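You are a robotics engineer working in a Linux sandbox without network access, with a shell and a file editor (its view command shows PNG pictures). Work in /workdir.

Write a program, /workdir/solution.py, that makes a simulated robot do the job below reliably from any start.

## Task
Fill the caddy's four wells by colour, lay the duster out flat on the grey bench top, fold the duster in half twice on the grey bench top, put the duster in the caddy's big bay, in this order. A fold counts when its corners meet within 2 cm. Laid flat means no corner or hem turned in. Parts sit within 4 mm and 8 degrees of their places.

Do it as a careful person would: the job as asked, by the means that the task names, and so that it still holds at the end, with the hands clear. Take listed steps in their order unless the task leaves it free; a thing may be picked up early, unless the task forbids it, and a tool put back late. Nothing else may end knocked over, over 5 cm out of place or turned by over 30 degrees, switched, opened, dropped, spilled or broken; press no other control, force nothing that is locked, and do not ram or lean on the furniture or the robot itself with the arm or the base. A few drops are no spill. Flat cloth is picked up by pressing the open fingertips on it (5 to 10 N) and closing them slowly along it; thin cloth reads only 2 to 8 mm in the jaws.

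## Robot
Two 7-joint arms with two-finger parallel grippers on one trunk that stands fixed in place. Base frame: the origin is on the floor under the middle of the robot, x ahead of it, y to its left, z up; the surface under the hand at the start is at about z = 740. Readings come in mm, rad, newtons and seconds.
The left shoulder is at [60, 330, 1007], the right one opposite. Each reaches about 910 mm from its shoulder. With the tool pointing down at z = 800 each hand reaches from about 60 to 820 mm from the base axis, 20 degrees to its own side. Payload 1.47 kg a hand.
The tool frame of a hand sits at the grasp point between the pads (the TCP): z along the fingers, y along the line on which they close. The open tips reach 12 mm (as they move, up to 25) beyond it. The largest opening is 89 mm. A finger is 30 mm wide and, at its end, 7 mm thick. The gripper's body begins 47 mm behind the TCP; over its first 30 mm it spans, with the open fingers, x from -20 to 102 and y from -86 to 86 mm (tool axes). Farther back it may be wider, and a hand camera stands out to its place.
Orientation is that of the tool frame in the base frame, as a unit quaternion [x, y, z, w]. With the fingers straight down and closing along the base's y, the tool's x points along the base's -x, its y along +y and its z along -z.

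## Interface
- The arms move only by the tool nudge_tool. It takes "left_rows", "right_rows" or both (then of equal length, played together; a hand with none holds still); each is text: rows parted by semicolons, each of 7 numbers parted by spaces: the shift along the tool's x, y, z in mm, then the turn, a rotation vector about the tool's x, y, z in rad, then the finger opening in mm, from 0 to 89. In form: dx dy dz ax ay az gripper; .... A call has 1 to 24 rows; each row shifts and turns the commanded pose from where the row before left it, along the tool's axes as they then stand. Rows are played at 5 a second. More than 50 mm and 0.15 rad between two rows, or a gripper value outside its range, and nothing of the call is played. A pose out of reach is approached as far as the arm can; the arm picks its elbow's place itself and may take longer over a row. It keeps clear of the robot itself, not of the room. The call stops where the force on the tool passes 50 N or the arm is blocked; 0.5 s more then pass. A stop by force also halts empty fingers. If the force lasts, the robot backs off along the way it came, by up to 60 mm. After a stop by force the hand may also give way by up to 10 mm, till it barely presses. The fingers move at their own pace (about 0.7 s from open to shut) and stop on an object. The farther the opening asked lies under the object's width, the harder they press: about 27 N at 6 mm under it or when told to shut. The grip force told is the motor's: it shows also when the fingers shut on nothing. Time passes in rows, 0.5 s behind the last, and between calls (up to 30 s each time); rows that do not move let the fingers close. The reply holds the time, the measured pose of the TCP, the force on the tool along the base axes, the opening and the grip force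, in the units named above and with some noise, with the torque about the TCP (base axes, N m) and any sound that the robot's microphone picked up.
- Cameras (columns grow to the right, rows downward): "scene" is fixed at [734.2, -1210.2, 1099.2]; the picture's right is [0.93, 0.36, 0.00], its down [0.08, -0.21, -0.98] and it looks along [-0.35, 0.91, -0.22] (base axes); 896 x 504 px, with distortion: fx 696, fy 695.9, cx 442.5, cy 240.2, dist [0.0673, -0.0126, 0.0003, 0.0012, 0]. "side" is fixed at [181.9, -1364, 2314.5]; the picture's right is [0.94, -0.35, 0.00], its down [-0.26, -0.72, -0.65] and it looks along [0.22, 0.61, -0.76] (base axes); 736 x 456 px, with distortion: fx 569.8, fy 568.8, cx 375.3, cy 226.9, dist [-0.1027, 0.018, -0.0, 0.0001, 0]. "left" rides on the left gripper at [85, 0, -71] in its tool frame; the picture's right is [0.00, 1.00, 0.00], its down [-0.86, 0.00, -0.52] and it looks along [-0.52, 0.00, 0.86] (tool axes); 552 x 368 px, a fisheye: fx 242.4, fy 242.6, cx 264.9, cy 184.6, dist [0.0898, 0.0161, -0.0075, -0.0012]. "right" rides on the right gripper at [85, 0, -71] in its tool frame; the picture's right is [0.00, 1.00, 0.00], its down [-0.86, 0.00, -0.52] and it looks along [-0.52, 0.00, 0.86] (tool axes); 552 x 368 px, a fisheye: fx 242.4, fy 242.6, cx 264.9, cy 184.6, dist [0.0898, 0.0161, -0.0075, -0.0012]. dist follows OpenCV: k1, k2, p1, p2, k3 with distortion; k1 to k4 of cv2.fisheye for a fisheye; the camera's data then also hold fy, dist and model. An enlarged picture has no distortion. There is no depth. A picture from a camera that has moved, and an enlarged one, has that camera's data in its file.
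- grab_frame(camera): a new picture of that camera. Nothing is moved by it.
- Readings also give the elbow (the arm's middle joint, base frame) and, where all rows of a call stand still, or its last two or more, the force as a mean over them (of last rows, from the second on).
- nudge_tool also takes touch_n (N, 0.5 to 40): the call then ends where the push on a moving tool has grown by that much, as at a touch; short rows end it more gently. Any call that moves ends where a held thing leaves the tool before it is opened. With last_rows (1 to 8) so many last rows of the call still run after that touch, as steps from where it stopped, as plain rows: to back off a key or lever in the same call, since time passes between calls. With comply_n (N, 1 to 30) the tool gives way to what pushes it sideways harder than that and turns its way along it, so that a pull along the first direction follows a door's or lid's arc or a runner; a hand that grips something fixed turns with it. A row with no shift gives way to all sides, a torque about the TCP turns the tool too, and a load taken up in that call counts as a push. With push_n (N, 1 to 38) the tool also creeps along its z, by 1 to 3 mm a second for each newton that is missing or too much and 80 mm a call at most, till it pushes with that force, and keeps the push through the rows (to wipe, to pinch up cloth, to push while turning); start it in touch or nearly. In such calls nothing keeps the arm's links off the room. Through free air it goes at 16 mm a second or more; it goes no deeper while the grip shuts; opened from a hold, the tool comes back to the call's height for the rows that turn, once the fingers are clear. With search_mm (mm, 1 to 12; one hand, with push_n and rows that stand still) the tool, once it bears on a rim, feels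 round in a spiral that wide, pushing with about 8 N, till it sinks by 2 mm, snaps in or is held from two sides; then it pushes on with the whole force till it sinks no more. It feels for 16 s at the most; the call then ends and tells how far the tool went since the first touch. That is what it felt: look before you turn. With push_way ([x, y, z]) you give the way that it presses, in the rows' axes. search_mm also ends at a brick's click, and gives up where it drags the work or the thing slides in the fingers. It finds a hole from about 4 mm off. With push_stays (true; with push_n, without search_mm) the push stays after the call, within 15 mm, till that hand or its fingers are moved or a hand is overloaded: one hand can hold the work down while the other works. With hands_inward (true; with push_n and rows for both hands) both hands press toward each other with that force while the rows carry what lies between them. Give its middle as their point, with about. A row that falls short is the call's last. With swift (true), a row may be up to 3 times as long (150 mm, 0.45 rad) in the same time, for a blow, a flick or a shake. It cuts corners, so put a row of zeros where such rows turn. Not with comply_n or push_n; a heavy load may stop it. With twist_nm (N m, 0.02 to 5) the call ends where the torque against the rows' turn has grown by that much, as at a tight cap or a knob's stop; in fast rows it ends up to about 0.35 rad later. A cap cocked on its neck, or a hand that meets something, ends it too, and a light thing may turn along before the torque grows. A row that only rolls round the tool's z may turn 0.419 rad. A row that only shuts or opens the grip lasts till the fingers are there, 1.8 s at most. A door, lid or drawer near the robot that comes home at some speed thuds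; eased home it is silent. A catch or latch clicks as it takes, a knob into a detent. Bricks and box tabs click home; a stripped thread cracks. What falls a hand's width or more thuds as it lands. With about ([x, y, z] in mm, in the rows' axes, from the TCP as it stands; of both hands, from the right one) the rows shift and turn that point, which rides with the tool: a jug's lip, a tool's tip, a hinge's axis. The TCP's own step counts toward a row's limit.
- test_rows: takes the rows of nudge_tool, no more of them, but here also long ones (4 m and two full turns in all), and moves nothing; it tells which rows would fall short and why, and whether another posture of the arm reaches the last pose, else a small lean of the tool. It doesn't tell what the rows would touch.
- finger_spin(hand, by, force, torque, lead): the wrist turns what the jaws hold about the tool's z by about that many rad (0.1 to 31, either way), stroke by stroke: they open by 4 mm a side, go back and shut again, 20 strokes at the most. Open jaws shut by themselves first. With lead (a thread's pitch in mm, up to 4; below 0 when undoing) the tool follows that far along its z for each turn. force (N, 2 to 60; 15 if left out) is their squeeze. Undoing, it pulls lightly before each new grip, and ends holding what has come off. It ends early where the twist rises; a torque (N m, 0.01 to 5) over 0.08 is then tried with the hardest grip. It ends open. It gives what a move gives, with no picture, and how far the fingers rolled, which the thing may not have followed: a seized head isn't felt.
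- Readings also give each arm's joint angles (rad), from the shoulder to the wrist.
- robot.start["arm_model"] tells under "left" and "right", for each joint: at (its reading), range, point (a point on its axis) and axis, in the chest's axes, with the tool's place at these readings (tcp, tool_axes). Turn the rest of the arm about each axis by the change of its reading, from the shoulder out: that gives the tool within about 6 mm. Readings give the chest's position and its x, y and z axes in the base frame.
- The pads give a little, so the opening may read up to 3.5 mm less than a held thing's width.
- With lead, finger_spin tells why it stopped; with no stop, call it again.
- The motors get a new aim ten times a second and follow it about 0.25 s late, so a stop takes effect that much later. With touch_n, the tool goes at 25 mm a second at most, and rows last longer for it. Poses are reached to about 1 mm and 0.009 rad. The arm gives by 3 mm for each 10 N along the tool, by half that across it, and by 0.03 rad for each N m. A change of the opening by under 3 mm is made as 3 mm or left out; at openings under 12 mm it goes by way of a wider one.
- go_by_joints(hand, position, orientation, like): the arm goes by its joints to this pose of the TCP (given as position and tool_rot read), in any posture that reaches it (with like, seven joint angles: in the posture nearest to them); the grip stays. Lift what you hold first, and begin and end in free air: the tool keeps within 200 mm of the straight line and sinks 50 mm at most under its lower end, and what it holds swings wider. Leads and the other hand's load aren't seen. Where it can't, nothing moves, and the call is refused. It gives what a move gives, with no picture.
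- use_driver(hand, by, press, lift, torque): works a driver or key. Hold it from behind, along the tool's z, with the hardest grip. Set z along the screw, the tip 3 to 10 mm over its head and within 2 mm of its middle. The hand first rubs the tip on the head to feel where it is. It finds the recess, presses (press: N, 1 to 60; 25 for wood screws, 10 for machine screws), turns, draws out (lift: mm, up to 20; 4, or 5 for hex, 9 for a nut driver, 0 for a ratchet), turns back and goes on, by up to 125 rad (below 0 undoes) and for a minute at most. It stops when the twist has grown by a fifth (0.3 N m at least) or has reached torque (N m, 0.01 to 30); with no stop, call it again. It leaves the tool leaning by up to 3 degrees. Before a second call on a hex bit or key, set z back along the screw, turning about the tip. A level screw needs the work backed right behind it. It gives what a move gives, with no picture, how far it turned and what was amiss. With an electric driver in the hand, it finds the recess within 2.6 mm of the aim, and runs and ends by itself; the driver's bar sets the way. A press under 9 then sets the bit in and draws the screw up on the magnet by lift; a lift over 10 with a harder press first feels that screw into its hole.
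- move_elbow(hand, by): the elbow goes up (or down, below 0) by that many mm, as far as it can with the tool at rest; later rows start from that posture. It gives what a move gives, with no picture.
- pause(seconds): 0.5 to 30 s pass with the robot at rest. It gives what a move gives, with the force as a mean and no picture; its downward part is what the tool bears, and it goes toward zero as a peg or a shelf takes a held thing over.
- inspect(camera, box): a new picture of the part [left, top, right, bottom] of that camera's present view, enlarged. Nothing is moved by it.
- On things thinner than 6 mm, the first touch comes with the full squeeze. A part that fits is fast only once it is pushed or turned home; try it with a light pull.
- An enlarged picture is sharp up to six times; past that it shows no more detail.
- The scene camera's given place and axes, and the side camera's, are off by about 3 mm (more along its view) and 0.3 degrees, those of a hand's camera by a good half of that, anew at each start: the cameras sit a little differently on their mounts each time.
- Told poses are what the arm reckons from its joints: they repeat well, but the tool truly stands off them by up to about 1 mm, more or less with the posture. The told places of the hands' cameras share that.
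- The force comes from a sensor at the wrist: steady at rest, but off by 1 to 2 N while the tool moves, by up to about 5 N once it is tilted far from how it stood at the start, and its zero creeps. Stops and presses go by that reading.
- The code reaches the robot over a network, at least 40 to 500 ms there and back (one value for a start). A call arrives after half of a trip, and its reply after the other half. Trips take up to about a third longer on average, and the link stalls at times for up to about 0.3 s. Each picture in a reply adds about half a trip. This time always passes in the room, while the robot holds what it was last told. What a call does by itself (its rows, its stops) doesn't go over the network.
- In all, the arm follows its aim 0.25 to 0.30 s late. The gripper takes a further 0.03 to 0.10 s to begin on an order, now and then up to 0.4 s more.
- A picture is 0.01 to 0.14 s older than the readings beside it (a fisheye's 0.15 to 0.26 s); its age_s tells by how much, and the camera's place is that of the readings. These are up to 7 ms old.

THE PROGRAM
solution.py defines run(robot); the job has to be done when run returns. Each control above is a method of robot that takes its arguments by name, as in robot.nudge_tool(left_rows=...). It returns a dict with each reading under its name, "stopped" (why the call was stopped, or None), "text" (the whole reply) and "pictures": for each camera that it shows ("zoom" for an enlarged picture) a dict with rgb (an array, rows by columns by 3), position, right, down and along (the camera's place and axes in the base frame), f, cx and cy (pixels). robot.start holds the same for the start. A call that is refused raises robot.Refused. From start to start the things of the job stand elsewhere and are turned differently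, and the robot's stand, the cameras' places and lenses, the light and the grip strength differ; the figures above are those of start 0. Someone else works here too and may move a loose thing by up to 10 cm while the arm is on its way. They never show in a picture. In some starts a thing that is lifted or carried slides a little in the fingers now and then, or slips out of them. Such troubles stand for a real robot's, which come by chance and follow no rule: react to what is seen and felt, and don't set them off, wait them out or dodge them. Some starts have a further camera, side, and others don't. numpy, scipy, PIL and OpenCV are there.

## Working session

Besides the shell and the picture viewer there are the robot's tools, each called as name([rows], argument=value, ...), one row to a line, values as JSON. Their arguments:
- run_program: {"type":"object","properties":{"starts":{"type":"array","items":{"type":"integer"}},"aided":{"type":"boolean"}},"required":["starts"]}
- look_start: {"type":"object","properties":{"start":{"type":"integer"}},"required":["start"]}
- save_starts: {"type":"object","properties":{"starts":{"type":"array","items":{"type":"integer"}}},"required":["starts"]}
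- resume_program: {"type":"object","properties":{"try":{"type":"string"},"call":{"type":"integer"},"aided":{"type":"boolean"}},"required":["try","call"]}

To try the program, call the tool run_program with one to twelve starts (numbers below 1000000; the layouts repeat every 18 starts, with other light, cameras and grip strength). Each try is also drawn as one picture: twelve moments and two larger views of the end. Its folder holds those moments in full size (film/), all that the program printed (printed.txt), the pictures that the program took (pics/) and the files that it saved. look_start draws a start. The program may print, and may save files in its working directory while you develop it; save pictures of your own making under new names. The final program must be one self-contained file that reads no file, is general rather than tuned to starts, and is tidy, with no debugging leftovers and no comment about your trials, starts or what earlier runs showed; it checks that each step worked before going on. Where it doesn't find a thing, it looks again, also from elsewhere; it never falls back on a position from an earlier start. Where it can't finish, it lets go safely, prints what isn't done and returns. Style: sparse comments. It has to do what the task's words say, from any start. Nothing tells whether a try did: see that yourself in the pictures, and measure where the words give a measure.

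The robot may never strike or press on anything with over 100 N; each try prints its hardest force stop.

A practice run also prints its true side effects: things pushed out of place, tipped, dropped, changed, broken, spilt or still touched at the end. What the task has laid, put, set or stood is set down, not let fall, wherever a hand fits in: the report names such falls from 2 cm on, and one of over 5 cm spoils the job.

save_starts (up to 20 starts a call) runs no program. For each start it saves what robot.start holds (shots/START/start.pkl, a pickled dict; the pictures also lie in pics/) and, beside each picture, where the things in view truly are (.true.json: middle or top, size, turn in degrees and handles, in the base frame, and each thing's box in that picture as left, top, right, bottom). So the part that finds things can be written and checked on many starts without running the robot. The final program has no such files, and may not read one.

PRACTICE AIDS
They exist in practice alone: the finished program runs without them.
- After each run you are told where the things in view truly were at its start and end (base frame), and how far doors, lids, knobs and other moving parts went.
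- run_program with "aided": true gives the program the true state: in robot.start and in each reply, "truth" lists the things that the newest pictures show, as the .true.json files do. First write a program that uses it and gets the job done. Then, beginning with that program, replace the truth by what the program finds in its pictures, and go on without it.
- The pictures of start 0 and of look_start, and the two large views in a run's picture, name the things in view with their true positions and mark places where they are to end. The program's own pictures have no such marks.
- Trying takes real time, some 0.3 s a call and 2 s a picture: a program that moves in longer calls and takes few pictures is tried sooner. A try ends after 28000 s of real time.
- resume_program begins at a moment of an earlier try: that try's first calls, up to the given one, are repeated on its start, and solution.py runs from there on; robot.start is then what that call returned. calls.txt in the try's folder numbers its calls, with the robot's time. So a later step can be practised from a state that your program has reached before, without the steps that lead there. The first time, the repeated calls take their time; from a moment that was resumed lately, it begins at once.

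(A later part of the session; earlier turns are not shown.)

View /workdir/v/a.png

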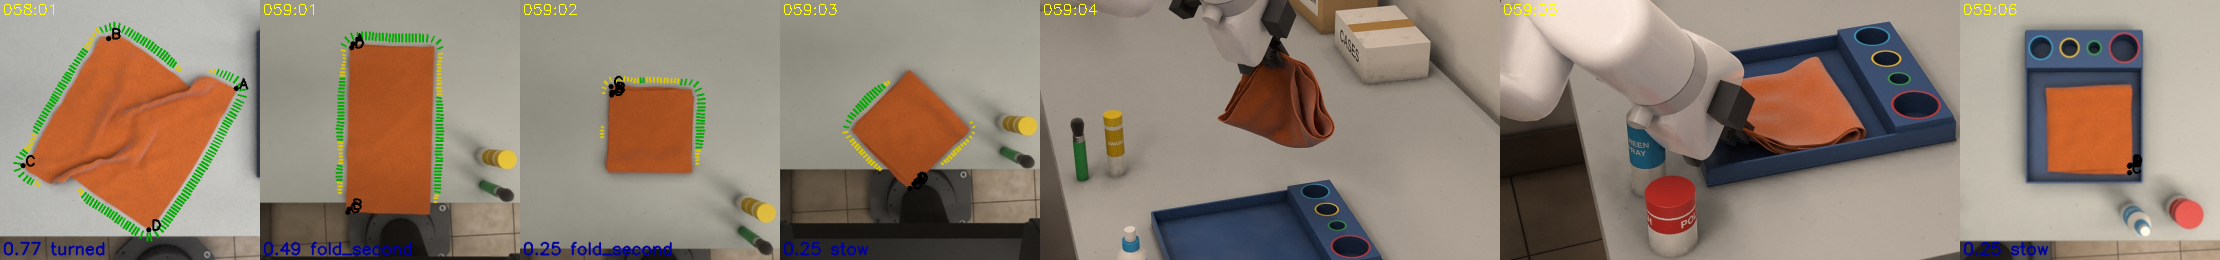

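```bash
cd /workdir/dev; wc -l a_core.py b_see.py c_wells.py d_outline.py e_cloth.py f_main.py g_dev.py dbg.py; cat dv.sh; cat g_dev.py; cat f_main.py
```

```text
   391 a_core.py
   218 b_see.py
   539 c_wells.py
   168 d_outline.py
   753 e_cloth.py
    30 f_main.py
    20 g_dev.py
   131 dbg.py
  2250 total
cd /workdir/dev; ./mk.sh a_core.py dbg.py b_see.py c_wells.py d_outline.py e_cloth.py f_main.py g_dev.py; python3 lint.py


LIMIT = 1000
_Rig, _look = Rig, Duster.look


def Rig(robot):
    _DBG['rig'] = _Rig(Spy(robot))
    return _DBG['rig']


def _limited(self):
    o = _look(self)
    if self.rig.now['time'] > LIMIT + 250 * (self.done > 0):
        show(o, [], 'out of time')
        raise GiveUp('time')
    return o


Duster.look = _limited


# ---------------------------------------------------------------- the job

STEPS = ('filling the wells', 'laying the duster out flat', 'the first fold', 'the second fold', 'putting the duster in the big bay')


def run(robot):
    rig = Rig(robot)
    bench = Bench(rig)
    wells, duster = Wells(rig, bench), None
    try:
        rig.swing('left', *rig.parked('left')[:2])
        rig.swing('right', at((490, -250), 340), tool(0, 31))
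        bench.locate()
        bench.locate_front()
        wells.fill()
        log('wells done')
        duster = Duster(rig, bench)
        duster.put_away()
        wells.fill()
        log('SUCCESS', spread_of())
    except (GiveUp, robot.Refused) as why:
        left = STEPS[1 + duster.done:] or STEPS[:1] if duster else STEPS
        print('Stopped: %s. Not done: %s.' % (why, ', '.join(left)))
        wells.put_back()
        if duster and duster.hands.holds:
            duster.hands.set_down(duster.place)
    for h in HANDS:
        rig.park(h)
```

```bash
cd /workdir/dev; sed -n 1,420p e_cloth.py
```

```text
# ---------------------------------------------------------------- holding the duster

PINCH, SCOOP = 36, 40
MOVES, ROUNDS = 45, 6
NEARBY = np.array(sorted(itertools.product(range(-54, 55, 2), repeat=2), key=norm), float)


def tilted(hold, deg):
    """The turn that swings a hold's fingers from straight down toward ahead, in the plane in which they close."""
    return turn(np.r_[SIDE[hold.hand] * way(hold.yaw), 0], deg)


class Hold:
    """Where and how a hand pinches. sweep is how far the hand moves while its fingers close."""

    def __init__(self, hand, xy, yaw, lean, opening, cost):
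        self.hand, self.xy, self.yaw, self.lean, self.opening, self.cost = hand, xy, yaw, lean, opening, cost
        self.sweep = vec(0, 0)


class Hands:
    """Pinching, carrying and laying cloth with one hand or both."""

    def __init__(self, rig, bench):
        self.rig, self.bench = rig, bench
        self.holds = []

    def options(self, h, spot, closing, opening, slack=0, spin=0.0):
        """Holds that close along about this direction. spot gives the place for a direction; spin is a turn to come."""
        chain, found = self.rig.chain[h], []
        for off in range(-slack, slack + 1, 15):
            xy = spot(way(heading(closing) + off))
            if xy is None:
                continue
            outward = heading(xy - chain.shoulder[:2])
            for flip in (90, -90):
                yaw = wrap(heading(closing) + off + flip, outward)
                twist = max(abs(yaw - outward), abs(yaw + spin - outward))
                for lean in range(0, 37 * (twist < 140), 3):
                    R = tool(yaw, lean, yaw + 180 * (abs(yaw - outward) > 90))
                    p = at(xy, 14 * abs(R[2, 0])) - R @ FINGERTIP
                    if chain.spare(p, R) > 18 and self.bench.room(p + gripper_points(opening) @ R.T) > 6:
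                        cost = 0.015 * lean + 0.012 * abs(off) + 0.002 * max(0, twist - 90)
                        found.append(Hold(h, xy, yaw, lean * (1 if abs(yaw - outward) <= 90 else -1), opening, cost))
                        break
        return found

    def choose(self, *options):
        """The cheapest choice of one hold per hand that the arms can take together."""
        choices = [holds for holds in itertools.product(*options)
                   if len(holds) == 1 or norm(holds[0].xy + holds[0].sweep - holds[1].xy - holds[1].sweep) > 145]
        for holds in sorted(choices, key=lambda holds: sum(k.cost for k in holds))[:12]:
            bones = [self.rig.chain[k.hand].bones(*self.hover(k, 0)) for k in holds]
            if all(b is not None for b in bones) and (
                    len(bones) == 1 or np.linalg.norm(bones[0][:, None] - bones[1], axis=2).min() > 155):
                return list(holds)
        return []

    def hover(self, k, height):
        return self.rig.fingertips(k.hand, k.xy, height, k.yaw, k.lean)

    def approach(self, holds):
        rig = self.rig
        if len(holds) == 1:
            rig.make_way(holds[0].hand)
        return not rig.move({k.hand: rig.legs_to(k.hand, *self.hover(k, 150 + 60 * (self.bench.from_caddy(k.xy) < 120)), k.opening)
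                             + [self.hover(k, 20)] for k in holds}, step=45)

    def touch(self, holds):
        for k in holds:
            self.rig.move({k.hand: [self.hover(k, 14), self.hover(k, -12)]}, step=4, touch_n=3, rest=0)
            log('touch', k.hand, k.xy, k.yaw, k.lean, self.rig.pose(k.hand)[0][2] - self.hover(k, 0)[0][2])

    def close(self, holds, force=7):
        rig = self.rig
        shares = np.r_[0, 0, np.linspace(0, 1, int(holds[0].opening / 4.2) + 1)[1:], 1, 1]
        paths = {}
        for k in holds:
            p, R = rig.pose(k.hand)
            paths[k.hand] = [(p + np.r_[k.sweep, 0] * s, R, k.opening * (1 - s)) for s in shares]
            k.xy = k.xy + k.sweep
        rig.nudge(paths, push_n=force)
        self.holds += holds
        log('pinched', [rig.width(k.hand) for k in holds])
        return self.all_held()

    def pinch(self, holds):
        if not self.approach(holds):
            return False
        self.touch(holds)
        return self.close(holds)

    def slide(self, hold, target, spin):
        """Presses the open fingertips on the folded duster and slides it, as one piece, to a place."""
        rig, h = self.rig, hold.hand
        self.touch([hold])
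        p, R = rig.pose(h)
        tips = p + R @ FINGERTIP
        shares = np.linspace(0, 1, int(max(norm(target - hold.xy) / 12, abs(spin) / 5)) + 3)
        path = []
        for s in np.r_[0, shares, 1]:
            Q = rig.fingertips(h, hold.xy + s * (target - hold.xy), 0, hold.yaw + s * spin, hold.lean)[1]
            rise = 14 * (abs(Q[2, 0]) - abs(R[2, 0]))
            path.append((tips + np.r_[s * (target - hold.xy), rise] - Q @ FINGERTIP, Q, hold.opening))
        rig.nudge({h: path}, push_n=4)
        self.back_off([h])

    def wipe(self, corner, out):
        """Pins the duster with one finger, while the other one opens out over a corner, just above the bench."""
        rig = self.rig
        for k in self.choose([k for h in HANDS for k in self.options(h, lambda _: corner - 26 * out, out, 89)]):
            k.xy, k.opening = k.xy - 36 * out + np.clip(k.lean, -13, 13) * way(k.yaw), 14
            if self.approach([k]):
                cant = turn(np.r_[-perp(out), 0], 2.5)
                rig.move({k.hand: [rig.fingertips(k.hand, k.xy, z, k.yaw, k.lean, cant) for z in (14, -12)]}, step=4, touch_n=3, rest=0)
                p, R = rig.pose(k.hand)
                log('wipe', k.hand, k.xy, k.yaw, k.lean)
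                rig.nudge({k.hand: [(p + np.r_[out, 0] * (w - 14) / 2, R, w) for w in np.r_[14, 14, 14:87:4, 86]]}, push_n=4)
            self.back_off([k.hand])

    def scoop(self, k, shift=0, opening=70):
        """The pose, pointing ahead and down, with the lower fingertip so far from a hold at the bench's edge."""
        R = tilted(k, SCOOP) @ tool(k.yaw)
        tips = R @ FINGERTIP * (1 - 0.54 * (opening / 89) ** 2)
        return at(k.xy, 6) + shift - SIDE[k.hand] * opening / 2 * R[:, 1] - tips, R, opening

    def come_to_edge(self, k):
        rig, behind = self.rig, vec(-62, 0, 10)
        rig.make_way(k.hand)
        return rig.swing(k.hand, *self.scoop(k, behind + (70, 0, 120))[:2]) and not rig.move({k.hand: self.scoop(k, behind)})

    def take_overhang(self, k, thickest):
        """Grips all layers by their faces where they jut out over the bench's edge."""
        way_in = [self.scoop(k, vec(*shift)) for shift in ((-48, 0, -18), (-14, 0, -34), (0, 0, 0))]
        if self.rig.move({k.hand: way_in}, step=5, touch_n=10, rest=0):
            self.back_off([k.hand])
            return False
        self.rig.nudge({k.hand: [self.scoop(k, 0, w) for w in (*range(60, -1, -10), 0)]})
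        self.holds = [k]
        log('pinched', self.rig.width(k.hand), k.xy, truth='duster')
        if self.all_held() and self.rig.width(k.hand) < thickest:
            return True
        self.open_out(vec(-12, 0, 0), 50)
        return False

    def open_out(self, drift, opening):
        """Opens the fingers and drifts meanwhile, so that they do not drag at the end between them."""
        h = self.holds[0].hand
        p, R = self.rig.pose(h)
        self.rig.nudge({h: [(p + s * drift, R, s * opening) for s in (0.2, 0.4, 0.6, 0.8, 1, 1)]})
        self.back_off([h])
        self.holds = []

    def has(self, hold):
        return 0.55 < self.rig.width(hold.hand) < 25

    def all_held(self):
        return all(map(self.has, self.holds))

    def middle(self):
        return np.mean([k.xy for k in self.holds], 0)

    def apart(self):
        return norm(self.holds[0].xy - self.holds[1].xy)

    def carry(self, *stations, step=30.0, rest=1):
        """Takes the holds as one piece through stations of (middle, height[, turn[, tilt]])."""
        legs = {k.hand: [] for k in self.holds}
        for xy, height, *more in stations:
            spin = more.pop(0) if more else 0
            M, middle = turn(UP, spin)[:2, :2], self.middle()
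            for k in self.holds:
                k.xy, k.yaw, k.sweep = xy + M @ (k.xy - middle), k.yaw + spin, M @ k.sweep
                legs[k.hand].append(self.rig.fingertips(k.hand, k.xy, height, k.yaw, k.lean, *more))
        why = self.rig.move(legs, step=step, rest=rest)
        if why or not self.all_held():
            log('carry failed', why and why[:60], [self.rig.width(k.hand) for k in self.holds])
            return False
        if height > 100:
            self.rig.raise_elbows()
        return self.all_held()

    def tauten(self, most):
        """Draws the left hand away from the right till the cloth between them pulls."""
        rig = self.rig
        left, right = sorted(self.holds, key=lambda k: k.hand)
        apart, (p, _) = unit(left.xy - right.xy), rig.pose('left')
        if most > 4:
            why = rig.move({'left': (p + most * np.r_[apart, 0],)}, step=3.5, touch_n=3, rest=0)
            left.xy = left.xy + ((rig.pose('left')[0] - p)[:2] @ apart - 5 * bool(why)) * apart
            log('taut', norm(rig.pose('left')[0] - p), norm(left.xy - right.xy), bool(why), rig.width('left'), rig.width('right'))
        return self.all_held()

    def let_go(self, iron=False):
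        """Opens the fingers. With iron they press on the cloth meanwhile, which spreads the pleat out again."""
        rig, paths = self.rig, {}
        if iron:
            opening = self.holds[0].opening
            shares = np.r_[0, 0, 0, np.linspace(13 / opening, 1.1, int(opening / 6)), 1.1]
            for k in self.holds:
                p, R = rig.pose(k.hand)
                paths[k.hand] = [(p - np.r_[k.sweep, 0] * s, R, k.opening * s) for s in shares]
            rig.nudge(paths, push_n=4)
        else:
            rig.set_fingers(**{k.hand: 20 for k in self.holds})
        self.back_off([k.hand for k in self.holds])
        self.holds = []

    def back_off(self, hands):
        rig, legs = self.rig, {}
        for h in hands:
            p, R = rig.pose(h)
            clear = p - 60 * R[:, 2]
            legs[h] = [(p - 30 * R[:, 2],), (rig.within_reach(h, at(clear, max(clear[2] - BENCH, 185)), R),)]
        rig.move(legs, rest=0)
        rig.part_hands()

    def set_down(self, near):
        """After a failed move: trails down what is still held, and frees the hands."""
        rig, held = self.rig, [k for k in self.holds if self.has(k)]
        height = max([rig.pose(k.hand)[0][2] - BENCH - FINGERTIP[2] for k in held], default=0)
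        if height > 45:
            if len(held) == 1:
                rig.set_fingers(**{HANDS[held[0].hand == 'left']: 60})
                rig.make_way(held[0].hand)
            for k in held:
                p, R = rig.pose(k.hand)
                k.xy, k.yaw, k.lean = (p + R @ FINGERTIP)[:2], yaw_of(R), 0
            self.holds, trail = held, vec(0, SIDE[held[0].hand]) if len(held) == 1 else vec(-0.8, 0)
            self.carry((self.middle(), max(height, 420)), (near - 70 * trail, 420), (near - 20 * trail, 100), (near + 140 * trail, 15))
        self.let_go()


class Air:
    """Taking hold of the duster while it hangs from the other hand."""

    def __init__(self, rig, hands, xy):
        self.rig, self.hands, self.top, self.misses = rig, hands, at(xy, 600), 0

    @staticmethod
    def pointing(tips, toward, dip, roll=0):
        R = tool(toward, 90 - dip) @ turn(UP, roll)
        return tips - R @ FINGERTIP, R

    def tips(self, h):
        p, R = self.rig.pose(h)
        return p + R @ FINGERTIP

    def hang(self, h):
        return not self.rig.move({h: self.pointing(self.top, -45 * SIDE[h], 35)}, step=35) and self.hands.all_held()

    def viewpoints(self, h):
        for toward in -SIDE[h] * vec(5, 50, 95):
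            R = tool(toward, 72)
            yield at(self.top[:2] - 260 * way(toward), 495 + 30 * SIDE[h]) - R @ self.rig.mount[h][0], R

    def survey(self, h):
        """The hanging duster's shape, and its lowest point."""
        pics = []
        for p, R in self.viewpoints(h):
            if not self.rig.swing(h, p, R):
                self.rig.move({h: (p, R)}, step=45)
            pics.append(self.rig.picture(h))
        shape, tip = carve(self.top, pics)
        if shape is None or not self.hands.all_held():
            return None, None
        show_air(pics, shape, tip)
        return shape, tip

    def take(self, h, tips, toward, dip, thickest):
        """Brings the open fingers in from the side and shuts them."""
        rig, (p, R) = self.rig, self.pointing(tips, toward, dip)
        outside = p - 130 * R[:, 2], R
        if not rig.swing(h, *outside):
            log('no swing', h, outside[0], toward)
            return False
        if not rig.move({h: [(*outside, 89), (p, R)]}, step=18):
            snap('reach', [Hold(h, 0, 0, 0, 0, 0)], 200, True)
            rig.set_fingers(**{h: 0})
            hold = Hold(h, tips[:2], toward, 90 - dip, 89, 0)
            log('pinched', [rig.width(h)], tips - self.top, toward, rig.now[h + '_elbow'], truth='duster')
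            if self.hands.has(hold) and rig.width(h) < thickest:
                self.hands.holds.append(hold)
                self.misses = 0
                return True
            self.misses += not self.hands.has(hold)
            rig.set_fingers(**{h: 89})
        rig.move({h: outside}, step=25)
        return False

    def take_tip(self):
        for above, thickest in ((16, 6), (28, 12)):
            shape, tip = self.survey('right')
            if shape is None:
                break
            neck = np.vstack([tip, shape[abs(shape[:, 2] - tip[2] - above) < 7]])
            neck = neck[np.linalg.norm(neck - tip, axis=1) < 2 * above].mean(0)
            if self.take('right', np.r_[neck[:2] + 24 * way(80), tip[2] + above - 5], 80, 12, thickest):
                return True
        return False

    def hand_over(self):
        """The right hand rises with its corner while the left one sinks and lets go."""
        rig, hands = self.rig, self.hands
        span = min(norm(self.tips('left') - self.tips('right')) - 10, 250)
        low = self.top + span * vec(0, 0.7, -0.7)
        if rig.move({'left': [self.pointing(self.top + span * vec(0, 0.6, -0.5), -45, 50), self.pointing(low, -45, 50)],
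                     'right': [self.pointing(self.top + span * vec(0, -0.3, -0.5), 70, 35), self.pointing(self.top, 45, 45)]},
                    step=35, rest=0) or not hands.all_held():
            return False
        rig.set_fingers(left=50)
        hands.holds = hands.holds[1:]
        rig.move({'left': (rig.pose('left')[0] + (-60, 90, 30),)}, rest=0)
        return hands.all_held()

    def take_side(self):
        """Takes the flute that stands out most from the line between the held corner and the lowest one."""
        tried = []
        for thickest in (3.05, 3.7, 8):
            shape, tip = self.survey('left')
            if shape is None:
                break
            side = shape[(shape[:, 2] > tip[2] + 50) & (shape[:, 2] < self.top[2] - 172)]
            if len(side) == 0:
                break
            share = (self.top[2] - side[:, 2:]) / (self.top[2] - tip[2])
            out = (side - self.top - share * (tip - self.top))[:, :2]
            toward = min((-5, -95), key=lambda a: (out @ way(a)).min() + 20 * tried.count(a))
            reach = -out @ way(toward)
            level = np.percentile(side[reach > reach.max() - 5, 2], 10) + 10
            fin = side[(abs(side[:, 2] - level) < 14) & (reach > reach.max() - 16), :2]
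            spot = fin.mean(0)
            spot += way(toward) * ((fin @ way(toward)).min() - spot @ way(toward) + 31 + 14 * self.misses)
            log('side', reach.max(), toward, level - tip[2], self.top[2] - tip[2], np.ptp(fin @ perp(way(toward))))
            if self.take('left', np.r_[spot, level], toward, 20, thickest):
                return True
            tried.append(toward)
        return False

    def level(self):
        """Brings both holds side by side. The fingers point down before they turn, which spares the elbows."""
        rig, hands = self.rig, self.hands
        half, legs = min(norm(self.tips('left') - self.tips('right')) - 10, 280) / 2, {}
        for k in hands.holds:
            k.xy, k.lean = self.top[:2] + (-40, SIDE[k.hand] * half), 25
            yaw, k.yaw = k.yaw, -90 * SIDE[k.hand]
            upright = tool(yaw, 25, k.yaw)
            legs[k.hand] = [(at(k.xy, 380) - upright @ FINGERTIP, upright), hands.hover(k, 360)]
        return not rig.move(legs, step=35) and hands.all_held()


# ---------------------------------------------------------------- laying out and folding

class Duster:
    def __init__(self, rig, bench):
        self.rig, self.bench, self.hands = rig, bench, Hands(rig, bench)
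        self.place = vec(max(bench.front + DUSTER / 2 + 22, 570), max(bench.caddy_side + DUSTER / 2 + 75, 90))
        self.near, self.open, self.length = self.place, vec(1, 0), DUSTER
        self.outline, self.missed, self.pulls = None, [], 0
        self.round = self.done = 0

    def view(self, near):
        rig, R = self.rig, tool(0, 18)
        h, other = HANDS if near[1] > -80 else HANDS[::-1]
        p = rig.within_reach(h, rig.over(h, vec(max(near[0] - 50, 390), near[1]), 370, R), R)
        if other == 'left':
            rig.park(other)
        rig.move({h: rig.legs_to(h, p, R, 89), other: rig.legs_to(other, *rig.parked(other))}, step=48, rest=2)
        rig.straighten(*HANDS)
        return find_duster(rig.close_up(h, disc(near, 270, 0)), near, self.bench.level(near))

    def look(self):
        """Finds the whole duster from above."""
        elsewhere = [self.place + d for d in ((0, 300), (0, -300), (100, 0))]
        for _ in range(6):
            self.outline, whole = self.view(self.near)
            if self.outline is not None:
                self.near = self.outline.middle
                if whole:
                    return self.outline
            elif elsewhere:
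                self.near = elsewhere.pop(0)
        raise GiveUp('the duster was not found')

    def spot_by(self, site, opening=PINCH):
        """Gives, for a closing direction, the place nearest to a site with both fingers well on the cloth."""
        places = site + NEARBY
        places = places[places[:, 0] > self.bench.front + 20]

        def spot(closing):
            feet = [a * (opening / 2 + 12) * closing + b * perp(closing) for a in (-1, 1) for b in (-12, 12)]
            good = np.all([self.outline.covers(places + f) for f in feet], 0)
            return places[good.argmax()] if good.any() else None
        return spot

    def hem_holds(self, a, b):
        """The cheapest way to take a hem's ends so that the hands can then turn to face the robot."""
        along, plans = unit(b - a), []
        spots = self.spot_by(a), self.spot_by(b)
        for order in (HANDS, HANDS[::-1]):
            spin = wrap(90 - heading(-along * SIDE[order[0]]))
            if abs(spin) > 115:
                continue
            options = [self.hands.options(h, spot, along, PINCH, 90, spin) for h, spot in zip(order, spots)]
            for holds, inward in zip(options, (along, -along)):
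                for k in holds:
                    closing = way(k.yaw + 90)
                    k.sweep = 16 * (closing @ inward) * closing
                    k.cost += 2 * abs(cross(closing, along) * (closing @ along))
            holds = self.hands.choose(*options)
            if holds:
                misses_edge = (order == HANDS) * (3 + 4 * self.pulls)
                plans.append((sum(k.cost for k in holds) + 0.002 * abs(spin) + misses_edge, holds))
        return min(plans, key=lambda v: v[0], default=(0, None))

    def best_hem(self, may_turn):
        """The most promising free hem of a rumpled duster: (worth, holds if it can be taken, way to the body)."""
        hems = []
```

```bash
cd /workdir/dev; sed -n 420,760p e_cloth.py
```

```text
        hems = []
        for a, b in itertools.permutations(self.outline.sites(), 2):
            length, along = norm(b.xy - a.xy), unit(b.xy - a.xy)
            if 170 < length < DUSTER + 12 and min(a.forth @ along, -b.back @ along) > 0.955:
                worth = 0.8 + 0.005 * (length - 200) + 0.4 * (a.square + b.square)
                hems.append((worth * ((0.25 + a.clean) * (0.25 + b.clean)) ** 0.6, a.xy, b.xy))
        best, tried = (0.0, None, None), []
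        for worth, a, b in sorted(hems, key=lambda v: -v[0]):
            if worth < max(best[0], 0.8) or len(tried) > 7:
                break
            if all(norm(a - p) + norm(b - q) > 35 for p, q in tried):
                tried.append((a, b))
                cost, holds = self.hem_holds(a, b)
                worth *= max(0.2, 1 - 0.05 * cost) * self.untried(a) * self.untried(b) * (1 if holds else 0.7 * may_turn)
                if worth > best[0]:
                    best = worth, holds, perp(unit(b - a))
        return best

    def best_side(self, flip):
        """The hem to hold so that the flawed corners of a nearly flat duster trail; to flip it, the near one."""
        corners, flaws = self.outline.corners(), self.outline.flaws()
        best = 0.0, None, None
        for i in range(4):
            a, b = corners[i - 1], corners[i]
            cost, holds = self.hem_holds(a, b)
            along = unit(b - a)
            flawed = 2 * along[1] if flip else (flaws[i - 1] + flaws[i]) * (1 - 0.4 * abs(along[0])) + 0.17 * cost
            worth = (5 - flawed) * self.untried(a) * self.untried(b)
            log('  side', heading(-perp(along)), cost, bool(holds), worth)
            if holds and worth > best[0]:
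                best = worth, holds, perp(along)
        return best

    def untried(self, site):
        return 0.75 ** sum(norm(site - xy) < 60 for xy in self.missed)

    def pinch(self, holds):
        if self.hands.pinch(holds):
            return True
        self.missed += [k.xy for k in holds if not self.hands.has(k)]
        return False

    def turn_round(self, body):
        """Slides the duster round till a hem that the hands could not take runs across."""
        hands, spin = self.hands, wrap(-heading(body), 0, 180)
        holds = hands.choose(hands.options('left', lambda _: self.outline.middle, way(90 - spin / 2), 89, 30, spin))
        if holds and hands.approach(holds):
            hands.slide(holds[0], self.place, spin)
            self.near = self.place

    def lay_hem(self, body, flip):
        """Lifts a hem and lays the duster out from it. body is the way from the hem to the rest."""
        hands = self.hands
        left, right = sorted(hands.holds, key=lambda k: k.hand)
        here, spin = hands.middle(), wrap(90 - heading(left.xy - right.xy))
        back = vec(np.sign((turn(UP, spin)[:2, :2] @ body)[0]) * (-1 if flip else 1), 0)
        return (hands.carry((here + 25 * body, 90), (here + 70 * body, 305), (self.place, 305, spin))
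                and hands.tauten(30) and self.lay(back, 305, out=32 + 50 * flip))

    def lay(self, back, height, spare=0, out=32):
        """Trails the hanging duster out flat, over the bench's edge if it is to lie on that side."""
        hands = self.hands
        snap('hang2', hands.holds)
        end = self.place - (DUSTER / 2 - 12) * back
        end[1] = max(end[1], self.bench.caddy_side + 85 + hands.apart() / 2)
        if back[0] < 0:
            edge = vec(self.bench.front, end[1])
            run = [(edge - (out, 0), height), (edge - (out, 0), height - 110), (edge + (90, 0), 90)]
        else:
            run = [(end + 370 * back, height), (end + 360 * back, 258), (end + 260 * back, 225)]
            end = end + spare * back
        if not hands.carry(run[0], step=40, rest=2) or not hands.carry(*run[1:], (end + 60 * back, 28), (end, 3), step=24):
            return False
        hands.let_go(iron=all(k.opening < 89 for k in hands.holds))
        self.near, self.missed = vec(self.place[0], end[1]), []
        self.pulls = self.pulls + 1 if back[0] > 0 else 0
        return True

    def first_hold(self):
        """A wide pinch, by the left hand if it can, near the place that stands out most."""
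        o, options = self.outline, []
        rated = [((0.3 + 0.3 * s.clean + 0.4 * s.square + 0.006 * norm(s.xy - o.middle)) * self.untried(s.xy) ** 2, s)
                 for s in o.sites()]
        for (worth, site), h in itertools.product(sorted(rated, key=lambda v: -v[0])[:10], HANDS):
            holds = self.hands.options(h, self.spot_by(site.xy, 46), site.forth, 46, 90)
            for k in holds:
                k.cost += 0.03 * norm(k.xy - site.xy) + 0.002 * abs(k.yaw + 45 * SIDE[h])
            options += [(worth - 0.2 * k.cost - 2 * (h == 'right'), k) for k in self.hands.choose(holds)]
        if not options:
            raise GiveUp('the duster is out of reach')
        hold = max(options, key=lambda v: v[0])[1]
        show(self.outline, [hold], 'unfurl')
        return hold

    def unfurl(self):
        """Lets the duster hang, hands it over by its lowest corner, takes its side and lays it out."""
        hands, hold = self.hands, self.first_hold()
        if not self.pinch([hold]):
            return False
        drift = unit(self.near - hold.xy)
        if not hands.carry((hold.xy + 40 * drift, 200), (hold.xy + 50 * drift, 400), rest=0):
            return False
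        air = Air(self.rig, hands, vec(590, max(self.bench.caddy_side + 170, 20)))
        if not air.hang(hold.hand) or hold.hand == 'left' and not (air.take_tip() and air.hand_over()):
            return False
        if not (air.take_side() and air.level() and hands.tauten(150)):
            return False
        return self.lay(vec(-1 if hands.apart() < 285 else 1, 0), 345, 50)

    def is_flat(self):
        o = self.outline
        if o.share < 0.92:
            return False
        lengths = o.lengths()
        log('flat?', o.share, np.round(lengths), np.round(o.gaps()), o.creased(), o.flaws().tolist(), truth='duster')
        return (min(lengths) > DUSTER - 21 and min(lengths[:2] + lengths[2:]) > 2 * (DUSTER - 14)
                and not o.ears().any() and o.creased() < 600)

    def lay_flat(self):
        """Dog-ears are wiped out from above; one that stays is underneath, and the duster is flipped for it."""
        best, stalls, last = 0.0, 0, None
        for _ in range(MOVES):
            o = self.look()
            if self.is_flat():
                show(o, [], 'FLAT')
                return
            ears = o.corners()[o.ears() & (o.gaps() < 21)] if o.share > 0.91 else []
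            if len(ears) and last != 'wipe':
                show(o, [], 'wipe')
                for corner in ears:
                    self.hands.wipe(corner, unit(corner - o.middle))
                last = 'wipe'
                continue
            if last not in ('turn', 'flip'):
                stalls = stalls + 1 if o.share < min(best + 0.04, 0.8) else 0
            best = o.share if last == 'flip' else max(best, o.share)
            flip = len(ears) > 0
            worth, holds, body = self.best_side(flip) if o.share > 0.89 else self.best_hem(last != 'turn')
            if worth < 0.8 + 0.35 * stalls:
                best, stalls, last, done = 0.0, 0, 'unfurl', self.unfurl()
            elif holds:
                show(o, holds, 'flip' if flip else 'hem %.2f' % worth)
                last, done = 'flip' if flip else 'hem', self.pinch(holds) and self.lay_hem(body, flip)
            else:
                show(o, [], 'turn')
                last, done = 'turn', self.turn_round(body)
            if not done and self.hands.holds:
                self.hands.set_down(self.place)
        raise GiveUp('the duster could not be laid out flat')

    def crease(self, across):
        """The line that halves the duster: its middle, its direction, and its length."""
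        lines = self.outline.lines()
        i = max(range(4), key=lambda i: perp(lines[i][1]) @ across)
        (a, da), (b, db), (c, dc), (d, dd) = lines[i:] + lines[:i]
        along = unit(da - dc)
        ends = [m + e * cross(along, (a + c) / 2 - m) / cross(along, e) for m, e in ((d, dd), (b, db))]
        return (ends[0] + ends[1]) / 2, along, norm(ends[1] - ends[0])

    def still_there(self, pic):
        """Compares what a hand's camera sees round the open fingers with the outline."""
        o = self.outline
        seen, bare = (o.plan.take(pic, m) > 0.5 for m in (pic['masks']['orange'], pic['masks']['pale'] | pic['masks']['navy']))
        near = np.linalg.norm(o.plan.xy - pic['position'][:2], axis=2) < 190
        spare = ndimage.binary_dilation(o.mask, iterations=12), ndimage.binary_erosion(o.mask, iterations=6)
        astray = np.count_nonzero(near & (seen & ~spare[0] | bare & spare[1])) * o.plan.cell ** 2
        log('astray', astray)
        return astray < 2000

    @staticmethod
    def ends(hold, pic):
        """How far the duster reaches to either side of a hold, along the way that the fingers close."""
        steps = np.arange(-190, 190, 0.5)
        lines = [hold.xy + steps[:, None] * way(hold.yaw + 90) + d * way(hold.yaw) for d in (-8, 0, 8)]
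        seen = np.mean([sample(pic, 'orange', np.c_[line, np.full(len(line), BENCH + 2)]) for line in lines], 0) > 0.5
        return steps[seen][[0, -1]] if seen.any() else vec(0, 0)

    def between_fingers(self, hold, pic):
        """Where the picture shows the middle between the open fingertips, from where it should be."""
        p, R = self.rig.pose(hold.hand)
        steps = np.arange(0, hold.opening / 2 + 10, 0.2)
        shut = [sample(pic, 'orange', p + R @ (8, 0, 12) - side * steps[:, None] * R[:, 1]) < 0.5 for side in (1, -1)]
        gaps = [steps[s.argmax()] for s in shut]
        return (gaps[0] - gaps[1]) / 2 if abs(sum(gaps) - hold.opening) < 16 and abs(gaps[0] - gaps[1]) < 10 else 0.0

    def arrived(self, holds, there):
        """Pictures from the hands at their holds; none if they are not there, or the duster has been moved meanwhile."""
        pics = [self.rig.picture(k.hand) for k in holds if there]
        if pics and self.still_there(pics[0]):
            return pics
        if holds:
            self.hands.back_off([k.hand for k in holds])
        return []

    def fold_first(self):
        """Lifts the duster by its middle line, so that the halves hang together, and trails both down the same way."""
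        hands, ahead = self.hands, vec(1, 0)
        middle, along, length = self.crease(ahead)
        along = along * np.sign(along[1])
        holds = hands.choose(*[
            hands.options(h, lambda _: middle + SIDE[h] * (length / 2 - 20) * along, perp(along), PINCH) for h in HANDS])
        pics = self.arrived(holds, holds and hands.approach(holds))
        if not pics:
            return False
        for k, pic in zip(holds, pics):
            shift = self.ends(k, pic).mean() - self.between_fingers(k, pic)
            log('centre', k.hand, k.xy, k.yaw, self.ends(k, pic), self.between_fingers(k, pic), truth='duster')
            k.xy = k.xy + ahead + np.clip(shift, -15, 15) * way(k.yaw + 90)
        hands.touch(holds)
        end, tilt = vec(max(self.bench.front + 35, 450), self.place[1]), turn(vec(0, -1, 0), 35)
        if not (hands.close(holds)
                and hands.carry((hands.middle(), 160), (end + 210 * ahead, 160, 90 - heading(along)), step=22, rest=2)
                and hands.carry((end + 170 * ahead, 115), (end + 60 * ahead, 25, 0, tilt), (end + 15 * ahead, 14, 0, tilt),
                                (end, 4, 0, tilt), step=15)):
            return False
        hands.let_go()
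        self.near, self.open = end + 65 * ahead, ahead
        return True

    def lengthwise(self):
        """The strip's middle, its long axis away from the robot, and half its length. An end that juts out droops."""
        middle, along, length = max(self.crease(vec(0, 1)), self.crease(vec(1, 0)), key=lambda v: v[2])
        along = along * math.copysign(1, along[0])
        if middle[0] - length / 2 * along[0] > self.bench.front + 3:
            self.length = length
        return middle + (length - self.length) / 2 * along, along, self.length / 2

    def cornerwise(self):
        """The square's middle, its diagonal away from the four gathered corners, and how far they lie from the middle."""
        corners = self.outline.corners()
        middle, i = corners.mean(0), (corners @ self.open).argmax()
        return middle, unit(corners[i - 2] - corners[i]), norm(corners[i] - middle)

    def at_edge(self, lie, overhang, y):
        """Whether the folded duster lies with its near end jutting out over the bench's edge. If not, it is slid there."""
        hands, (middle, along, half) = self.hands, lie
        target, spin = vec(self.bench.front - overhang + half, y), -heading(along)
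        log('edge', middle - target, spin)
        if abs(middle[0] - target[0]) < 6 and abs(middle[1] - y) < 20 and abs(spin) < 4:
            return True
        closing = perp(along) if half > 130 else way(-spin / 2 + 90)
        holds = hands.choose(hands.options('left', lambda _: middle, closing, 60, 0, spin))
        if self.arrived(holds, holds and hands.approach(holds)):
            hands.slide(holds[0], target, spin)
            self.near, self.open = target, way(heading(self.open) + spin)
        return False

    def take_end(self, h, lie, bite, thickest):
        middle, along, half = lie
        xy = middle - (half - bite) * along
        hold = Hold(h, vec(min(xy[0], self.bench.front - 4), xy[1]), heading(along) - 90 * SIDE[h], 0, 70, 0)
        return bool(self.arrived([hold], self.hands.come_to_edge(hold))) and self.hands.take_overhang(hold, thickest)

    def fold_second(self):
        """Takes the strip's near end at the bench's edge and rolls it over onto the far end."""
        hands, bench = self.hands, self.bench
        middle, along, _ = lie = self.lengthwise()
        if not (self.at_edge(lie, 24, max(bench.caddy_side + 140, bench.front / 2 - 115)) and self.take_end('left', lie, 18, 5.5)):
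            return False
        hold = hands.holds[0]
        start, run = hold.xy, (2 * (middle - hold.xy) @ along - 5) * along
        if not hands.carry(*[(start + run * (1 - math.cos(t)) / 2, 19 + 42 * math.sin(t), 0, tilted(hold, SCOOP * max(0, 1 - t / 1.57)))
                             for t in np.linspace(0, math.pi, 9)[1:]], step=17):
            return False
        hands.open_out(42 * np.r_[along, 0], 60)
        self.near, self.open = middle + 75 * along, unit(self.open + along)
        return True

    def stow(self):
        """Takes the square by its gathered corners at the bench's edge and trails it down across the bay."""
        hands, bench = self.hands, self.bench
        middle, along, half = lie = self.cornerwise()
        if not self.at_edge(lie, 37, max(bench.caddy_side + 140, 10)):
            return False
        bench.review()
        if not self.take_end('right', lie, 33, 8):
            return False
        hold, bay, ahead = hands.holds[0], bench.bay, way(heading(bench.ahead) + 45)
        end, tilt = bay - (middle - hold.xy) @ along * ahead, turn(np.r_[-perp(ahead), 0], SCOOP)
        if not hands.carry((hold.xy + 40 * along, 110, 0, tilted(hold, SCOOP)), (hold.xy + 110 * along, 235, 0, tilted(hold, SCOOP)),
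                           (bay + 100 * ahead, 235, heading(ahead) - heading(along), tilt), step=30, rest=2):
            return False
        snap('hang', hands.holds, 170)
        if not hands.carry((bay + 100 * ahead, 180, 0, tilt), (bay + 55 * ahead, 110, 0, tilt), (end + 40 * ahead, 45, 0, tilt),
                           (end, 18, 0, tilt), step=14):
            return False
        snap('down', hands.holds, 130)
        hands.open_out(15 * tilt @ np.r_[ahead, 0], 30)
        self.near = bay
        return True

    def folds(self):
        """How many times the duster lies neatly folded in half, by its outline; None if it lies any other way."""
        short, long = self.outline.size()
        filled = self.outline.share * DUSTER ** 2 / (short * long)
        log('size', short, long, filled, spread_of(), truth='duster')
        if self.is_flat():
            return 0
        if filled > 0.92 and abs(short - 148) < 9 and 275 < long < 311:
            return 1
        if filled > 0.93 - 0.01 * self.round and short > 140 and long < 161 + 2 * self.round:
            return 2
        return None

    def in_bay(self):
        log('in bay', self.bench.in_bay(self.outline.rim).min(), self.outline.middle - self.bench.bay)
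        return self.bench.in_bay(self.outline.rim).min() > 0

    def advance(self, step, folds):
        """Makes a step from a duster with so many folds, and again while it has stayed as it was."""
        for _ in range(8):
            done = step()
            if not done and self.hands.holds:
                self.hands.set_down(self.place)
            self.look()
            show(self.outline, [], step.__name__)
            if done or self.folds() != folds:
                return done
        return False

    def put_away(self):
        """Lays the duster out, folds it twice and stows it; starts afresh if a step comes out wrong."""
        for self.round in range(ROUNDS):
            self.done = 0
            self.lay_flat()
            for step, before, after in ((self.fold_first, 0, 1), (self.fold_second, 1, 2), (self.stow, 2, 2)):
                self.done += 1
                if not self.advance(step, before) or self.folds() != after:
                    break
            else:
                if self.in_bay():
                    self.done += 1
                    return
        raise GiveUp('the duster did not come out neatly folded')
```

```bash
cd /workdir/dev; cat d_outline.py; sed -i 's/^LIMIT = 1000/LIMIT = 1300/' g_dev.py; ./dv.sh
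```

```text
# ---------------------------------------------------------------- the duster's outline

DUSTER = 300.0


def fit_line(points):
    middle = points.mean(0)
    d = np.linalg.svd(points - middle, full_matrices=False)[2][0]
    return middle, d * np.sign(d @ (points[-1] - points[0]))


def cross(a, b):
    return a[..., 0] * b[..., 1] - a[..., 1] * b[..., 0]


class Tip:
    """A convex corner of an outline, with the straight runs that leave it."""

    def __init__(self, rim, i):
        self.index, self.xy = i, rim[i]
        sides = [rim[(i + s * np.arange(len(rim) // 2)) % len(rim)] for s in (-1, 1)]
        lines = [fit_line(side[4:24]) for side in sides]
        self.back, self.forth = lines[0][1], lines[1][1]
        self.angle = math.degrees(math.acos(np.clip(self.back @ self.forth, -1, 1)))
        self.rough = max(abs(cross(d, side[4:24] - m)).max() for side, (m, d) in zip(sides, lines))
        meet = lines[0][0] + self.back * cross(lines[1][0] - lines[0][0], self.forth) / (cross(self.back, self.forth) + 1e-9)
        self.blunt = norm(meet - self.xy)
        self.square = math.exp(-((self.angle - 88) / 19) ** 2 - (self.blunt / 14) ** 2 - (self.rough / 6) ** 2)


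class Site:
    """A point of the rim that a hand might take, with the ways in which the rim runs on from it."""

    def __init__(self, outline, i, tip=None):
        self.xy, self.clean, self.square = outline.rim[i], outline.clean[i], tip.square if tip else 0.0
        self.back, self.forth = (tip.back, tip.forth) if tip else (-outline.forth[i], outline.forth[i])


class Outline:
    """The duster's rim as seen from above, counter-clockwise with a point every 2 mm."""

    def __init__(self, plan, mask):
        contour = max(cv2.findContours(mask.astype(np.uint8), cv2.RETR_EXTERNAL, cv2.CHAIN_APPROX_NONE)[0], key=len)
        rim = ndimage.gaussian_filter1d(plan.xy[contour[:, 0, 1], contour[:, 0, 0]], 1.2, axis=0, mode='wrap')
        if cross(rim, np.roll(rim, -1, 0)).sum() < 0:
            rim = rim[::-1]
        rim = np.vstack([rim, rim[:1]])
        run = np.r_[0, np.cumsum(np.linalg.norm(np.diff(rim, axis=0), axis=1))]
        self.rim = rim = np.stack([np.interp(np.arange(0, run[-1], 2.0), run, c) for c in rim.T], 1)
        self.plan, self.mask = plan, ndimage.binary_fill_holes(mask)
        self.share = self.mask.sum() * plan.cell ** 2 / DUSTER ** 2
        self.middle = plan.xy[self.mask].mean(0)
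        a, b = rim - np.roll(rim, 10, 0), np.roll(rim, -10, 0) - rim
        bend = np.arctan2(cross(a, b), (a * b).sum(1))
        peaks = (bend > 0.5) & (bend == ndimage.maximum_filter1d(bend, 21, mode='wrap'))
        self.tips = [Tip(rim, i) for i in np.flatnonzero(peaks)]
        self.forth = np.array([unit(d) for d in np.roll(rim, -7, 0) - np.roll(rim, 7, 0)])
        self.inward = self.forth[:, ::-1] * (-1, 1)

    def judge(self, red, bare):
        """Rates the rim: a single flat layer darkens the bench beside it hardly at all and has no edges behind it."""
        def blur(image, where, mm):
            weight = cv2.GaussianBlur(where.astype(np.float32), (0, 0), mm / self.plan.cell)
            return cv2.GaussianBlur(image * where, (0, 0), mm / self.plan.cell) / (weight + 1e-6)
        away = ndimage.distance_transform_edt(~self.mask) * self.plan.cell
        lit = self.plan.read(blur(red, bare & (away > 20) & (away < 45), 14), self.rim - 22 * self.inward)
        beside = np.mean([self.plan.read(red, self.rim - d * self.inward) for d in (4, 5, 6, 7)], 0)
        self.halo = ndimage.uniform_filter1d(np.clip(1 - beside / (lit + 1e-6), 0, 0.3) + (lit < 20), 9, mode='wrap')
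        shade = blur(np.log(red + 8), ndimage.binary_erosion(self.mask, iterations=2), 1.6)
        steep = np.hypot(*np.gradient(shade, self.plan.cell)) > 0.011
        self.creases = steep & ndimage.binary_erosion(self.mask, iterations=4)
        self.ruffled = blur(self.creases.astype(np.float32), self.mask, 11)
        behind = self.plan.read(self.ruffled, self.rim + 16 * self.inward)
        self.clean = ndimage.uniform_filter1d(np.exp(-(self.halo / 0.105) ** 2), 19, mode='wrap') * np.exp(-behind / 0.3)

    def sites(self):
        plain = [i for i in range(0, len(self.rim), 7) if all(norm(self.rim[i] - t.xy) > 30 for t in self.tips)]
        return [Site(self, t.index, t) for t in self.tips] + [Site(self, i) for i in plain]

    def covers(self, xy):
        return self.plan.read(self.mask, np.atleast_2d(xy)) > 0.5

    def box(self):
        """The corners of the smallest rectangle round the rim."""
        return cv2.boxPoints(cv2.minAreaRect(self.rim.astype(np.float32))).astype(float)

    def size(self):
        box = self.box()
        return sorted((norm(box[1] - box[0]), norm(box[2] - box[1])))

    def sides(self):
        """The middles of the four sides of a roughly rectangular rim, counter-clockwise."""
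        n = len(self.rim)
        ends = sorted(np.linalg.norm(self.rim - c, axis=1).argmin() for c in self.box())
        return [self.rim[(a + np.arange((b - a) % n + 1)) % n] for a, b in zip(ends, ends[1:] + ends[:1])]

    def lines(self):
        return [fit_line(side[len(side) // 8:-len(side) // 8]) for side in self.sides()]

    def corners(self):
        """Where the four straightened sides meet."""
        lines = self.lines()
        return np.array([m + d * cross(n - m, e) / (cross(d, e) + 1e-9)
                         for (m, d), (n, e) in zip(lines, lines[1:] + lines[:1])])

    def lengths(self):
        corners = self.corners()
        return np.linalg.norm(corners - np.roll(corners, 1, 0), axis=1)

    def gaps(self):
        """How far the rim falls short of each corner."""
        return np.array([np.linalg.norm(self.rim - c, axis=1).min() for c in self.corners()])

    def ears(self):
        """Which corners are turned in."""
        gaps, rough = self.gaps(), vec(*[min(self.tips, key=lambda t: norm(t.xy - c)).rough for c in self.corners()])
        return (gaps > 9) | (gaps > 5) & (rough > 3.1)

    def creased(self, near=None):
        """The area of the creases, in all or round a place."""
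        places = self.plan.xy[self.creases]
        return self.plan.cell ** 2 * (len(places) if near is None else np.sum(np.linalg.norm(places - near, axis=1) < 110))

    def flaws(self):
        """How badly each corner lies, from 0 to 1."""
        corners, lengths = self.corners(), self.lengths()
        short = np.clip(DUSTER - 9 - np.minimum(lengths, np.roll(lengths, -1)), 0, 12)
        shaded = [1 - self.clean[np.linalg.norm(self.rim - c, axis=1) < 70].mean() for c in corners]
        creased = np.array([self.creased(c) for c in corners])
        return np.minimum(self.ears() + creased / 600 + short * (0.02 + 0.08 * vec(*shaded)), 1)


def find_duster(pic, near, level=0.0):
    """The duster's outline in a picture from above, and whether all of it shows."""
    plan = Plan(near, 360, 1.5, level + 1)
    seen = ndimage.binary_opening(plan.take(pic, pic['masks']['orange']) > 0.5)
    patches = blobs(ndimage.binary_closing(seen, iterations=2), 1500)
    if not patches:
        return None, False
    sat = plan.take(pic, pic['hsv'][1])
    mask = max(patches, key=lambda b: np.maximum(sat[b[0]] - 0.55, 0).sum())[0]
    low = np.arange(len(pic['rgb']))[:, None] > pic['cy'] + 0.1 * pic['f']
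    open_view = plan.take(pic, ~(finger_mask(pic) & low)) > 0.5
    open_view[[0, -1]] = open_view[:, [0, -1]] = False
    outline = Outline(plan, mask)
    outline.judge(plan.take(pic, pic['rgb'][..., 0]), plan.take(pic, pic['masks']['pale']) > 0.9)
    return outline, np.count_nonzero(ndimage.binary_dilation(mask, iterations=3) & ~open_view) < 12


def carve(top, pics):
    """Points, 4 mm apart, of the space that the duster takes up as it hangs from a place, and its lowest corner."""
    points = top + np.moveaxis(np.mgrid[-140:141:4, -140:141:4, -440:-90:4], 0, -1)
    votes, blunt = np.zeros(points.shape[:3], int), np.zeros(points.shape[:3])
    for pic in pics:
        hue, sat, val = pic['hsv']
        cloth = ndimage.binary_fill_holes(ndimage.binary_closing((hue > 0) & (hue < 28) & (sat > 0.36) & (val > 0.14), iterations=2))
        where = np.moveaxis(project(pic, points)[..., ::-1], -1, 0)
        votes += ndimage.map_coordinates(np.where(cloth, 1, np.where(finger_mask(pic), 0, -9)), where, order=0)
        blunt += ndimage.map_coordinates(cv2.GaussianBlur(cloth.astype(np.float32), (0, 0), 13), where, order=1, cval=1)
    labels, _ = ndimage.label(votes >= 2, np.ones((3, 3, 3)))
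    inside = labels == 1 + np.bincount(labels.ravel(), minlength=2)[1:].argmax()
    if inside.sum() < 200:
        return None, None
    shape = points[inside]
    cost = shape[:, 2] + 150 * blunt[inside] + 0.3 * np.linalg.norm(shape[:, :2] - top[:2], axis=1)
    return shape, shape[cost < cost.min() + 5].mean(0)
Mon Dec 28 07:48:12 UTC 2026
```

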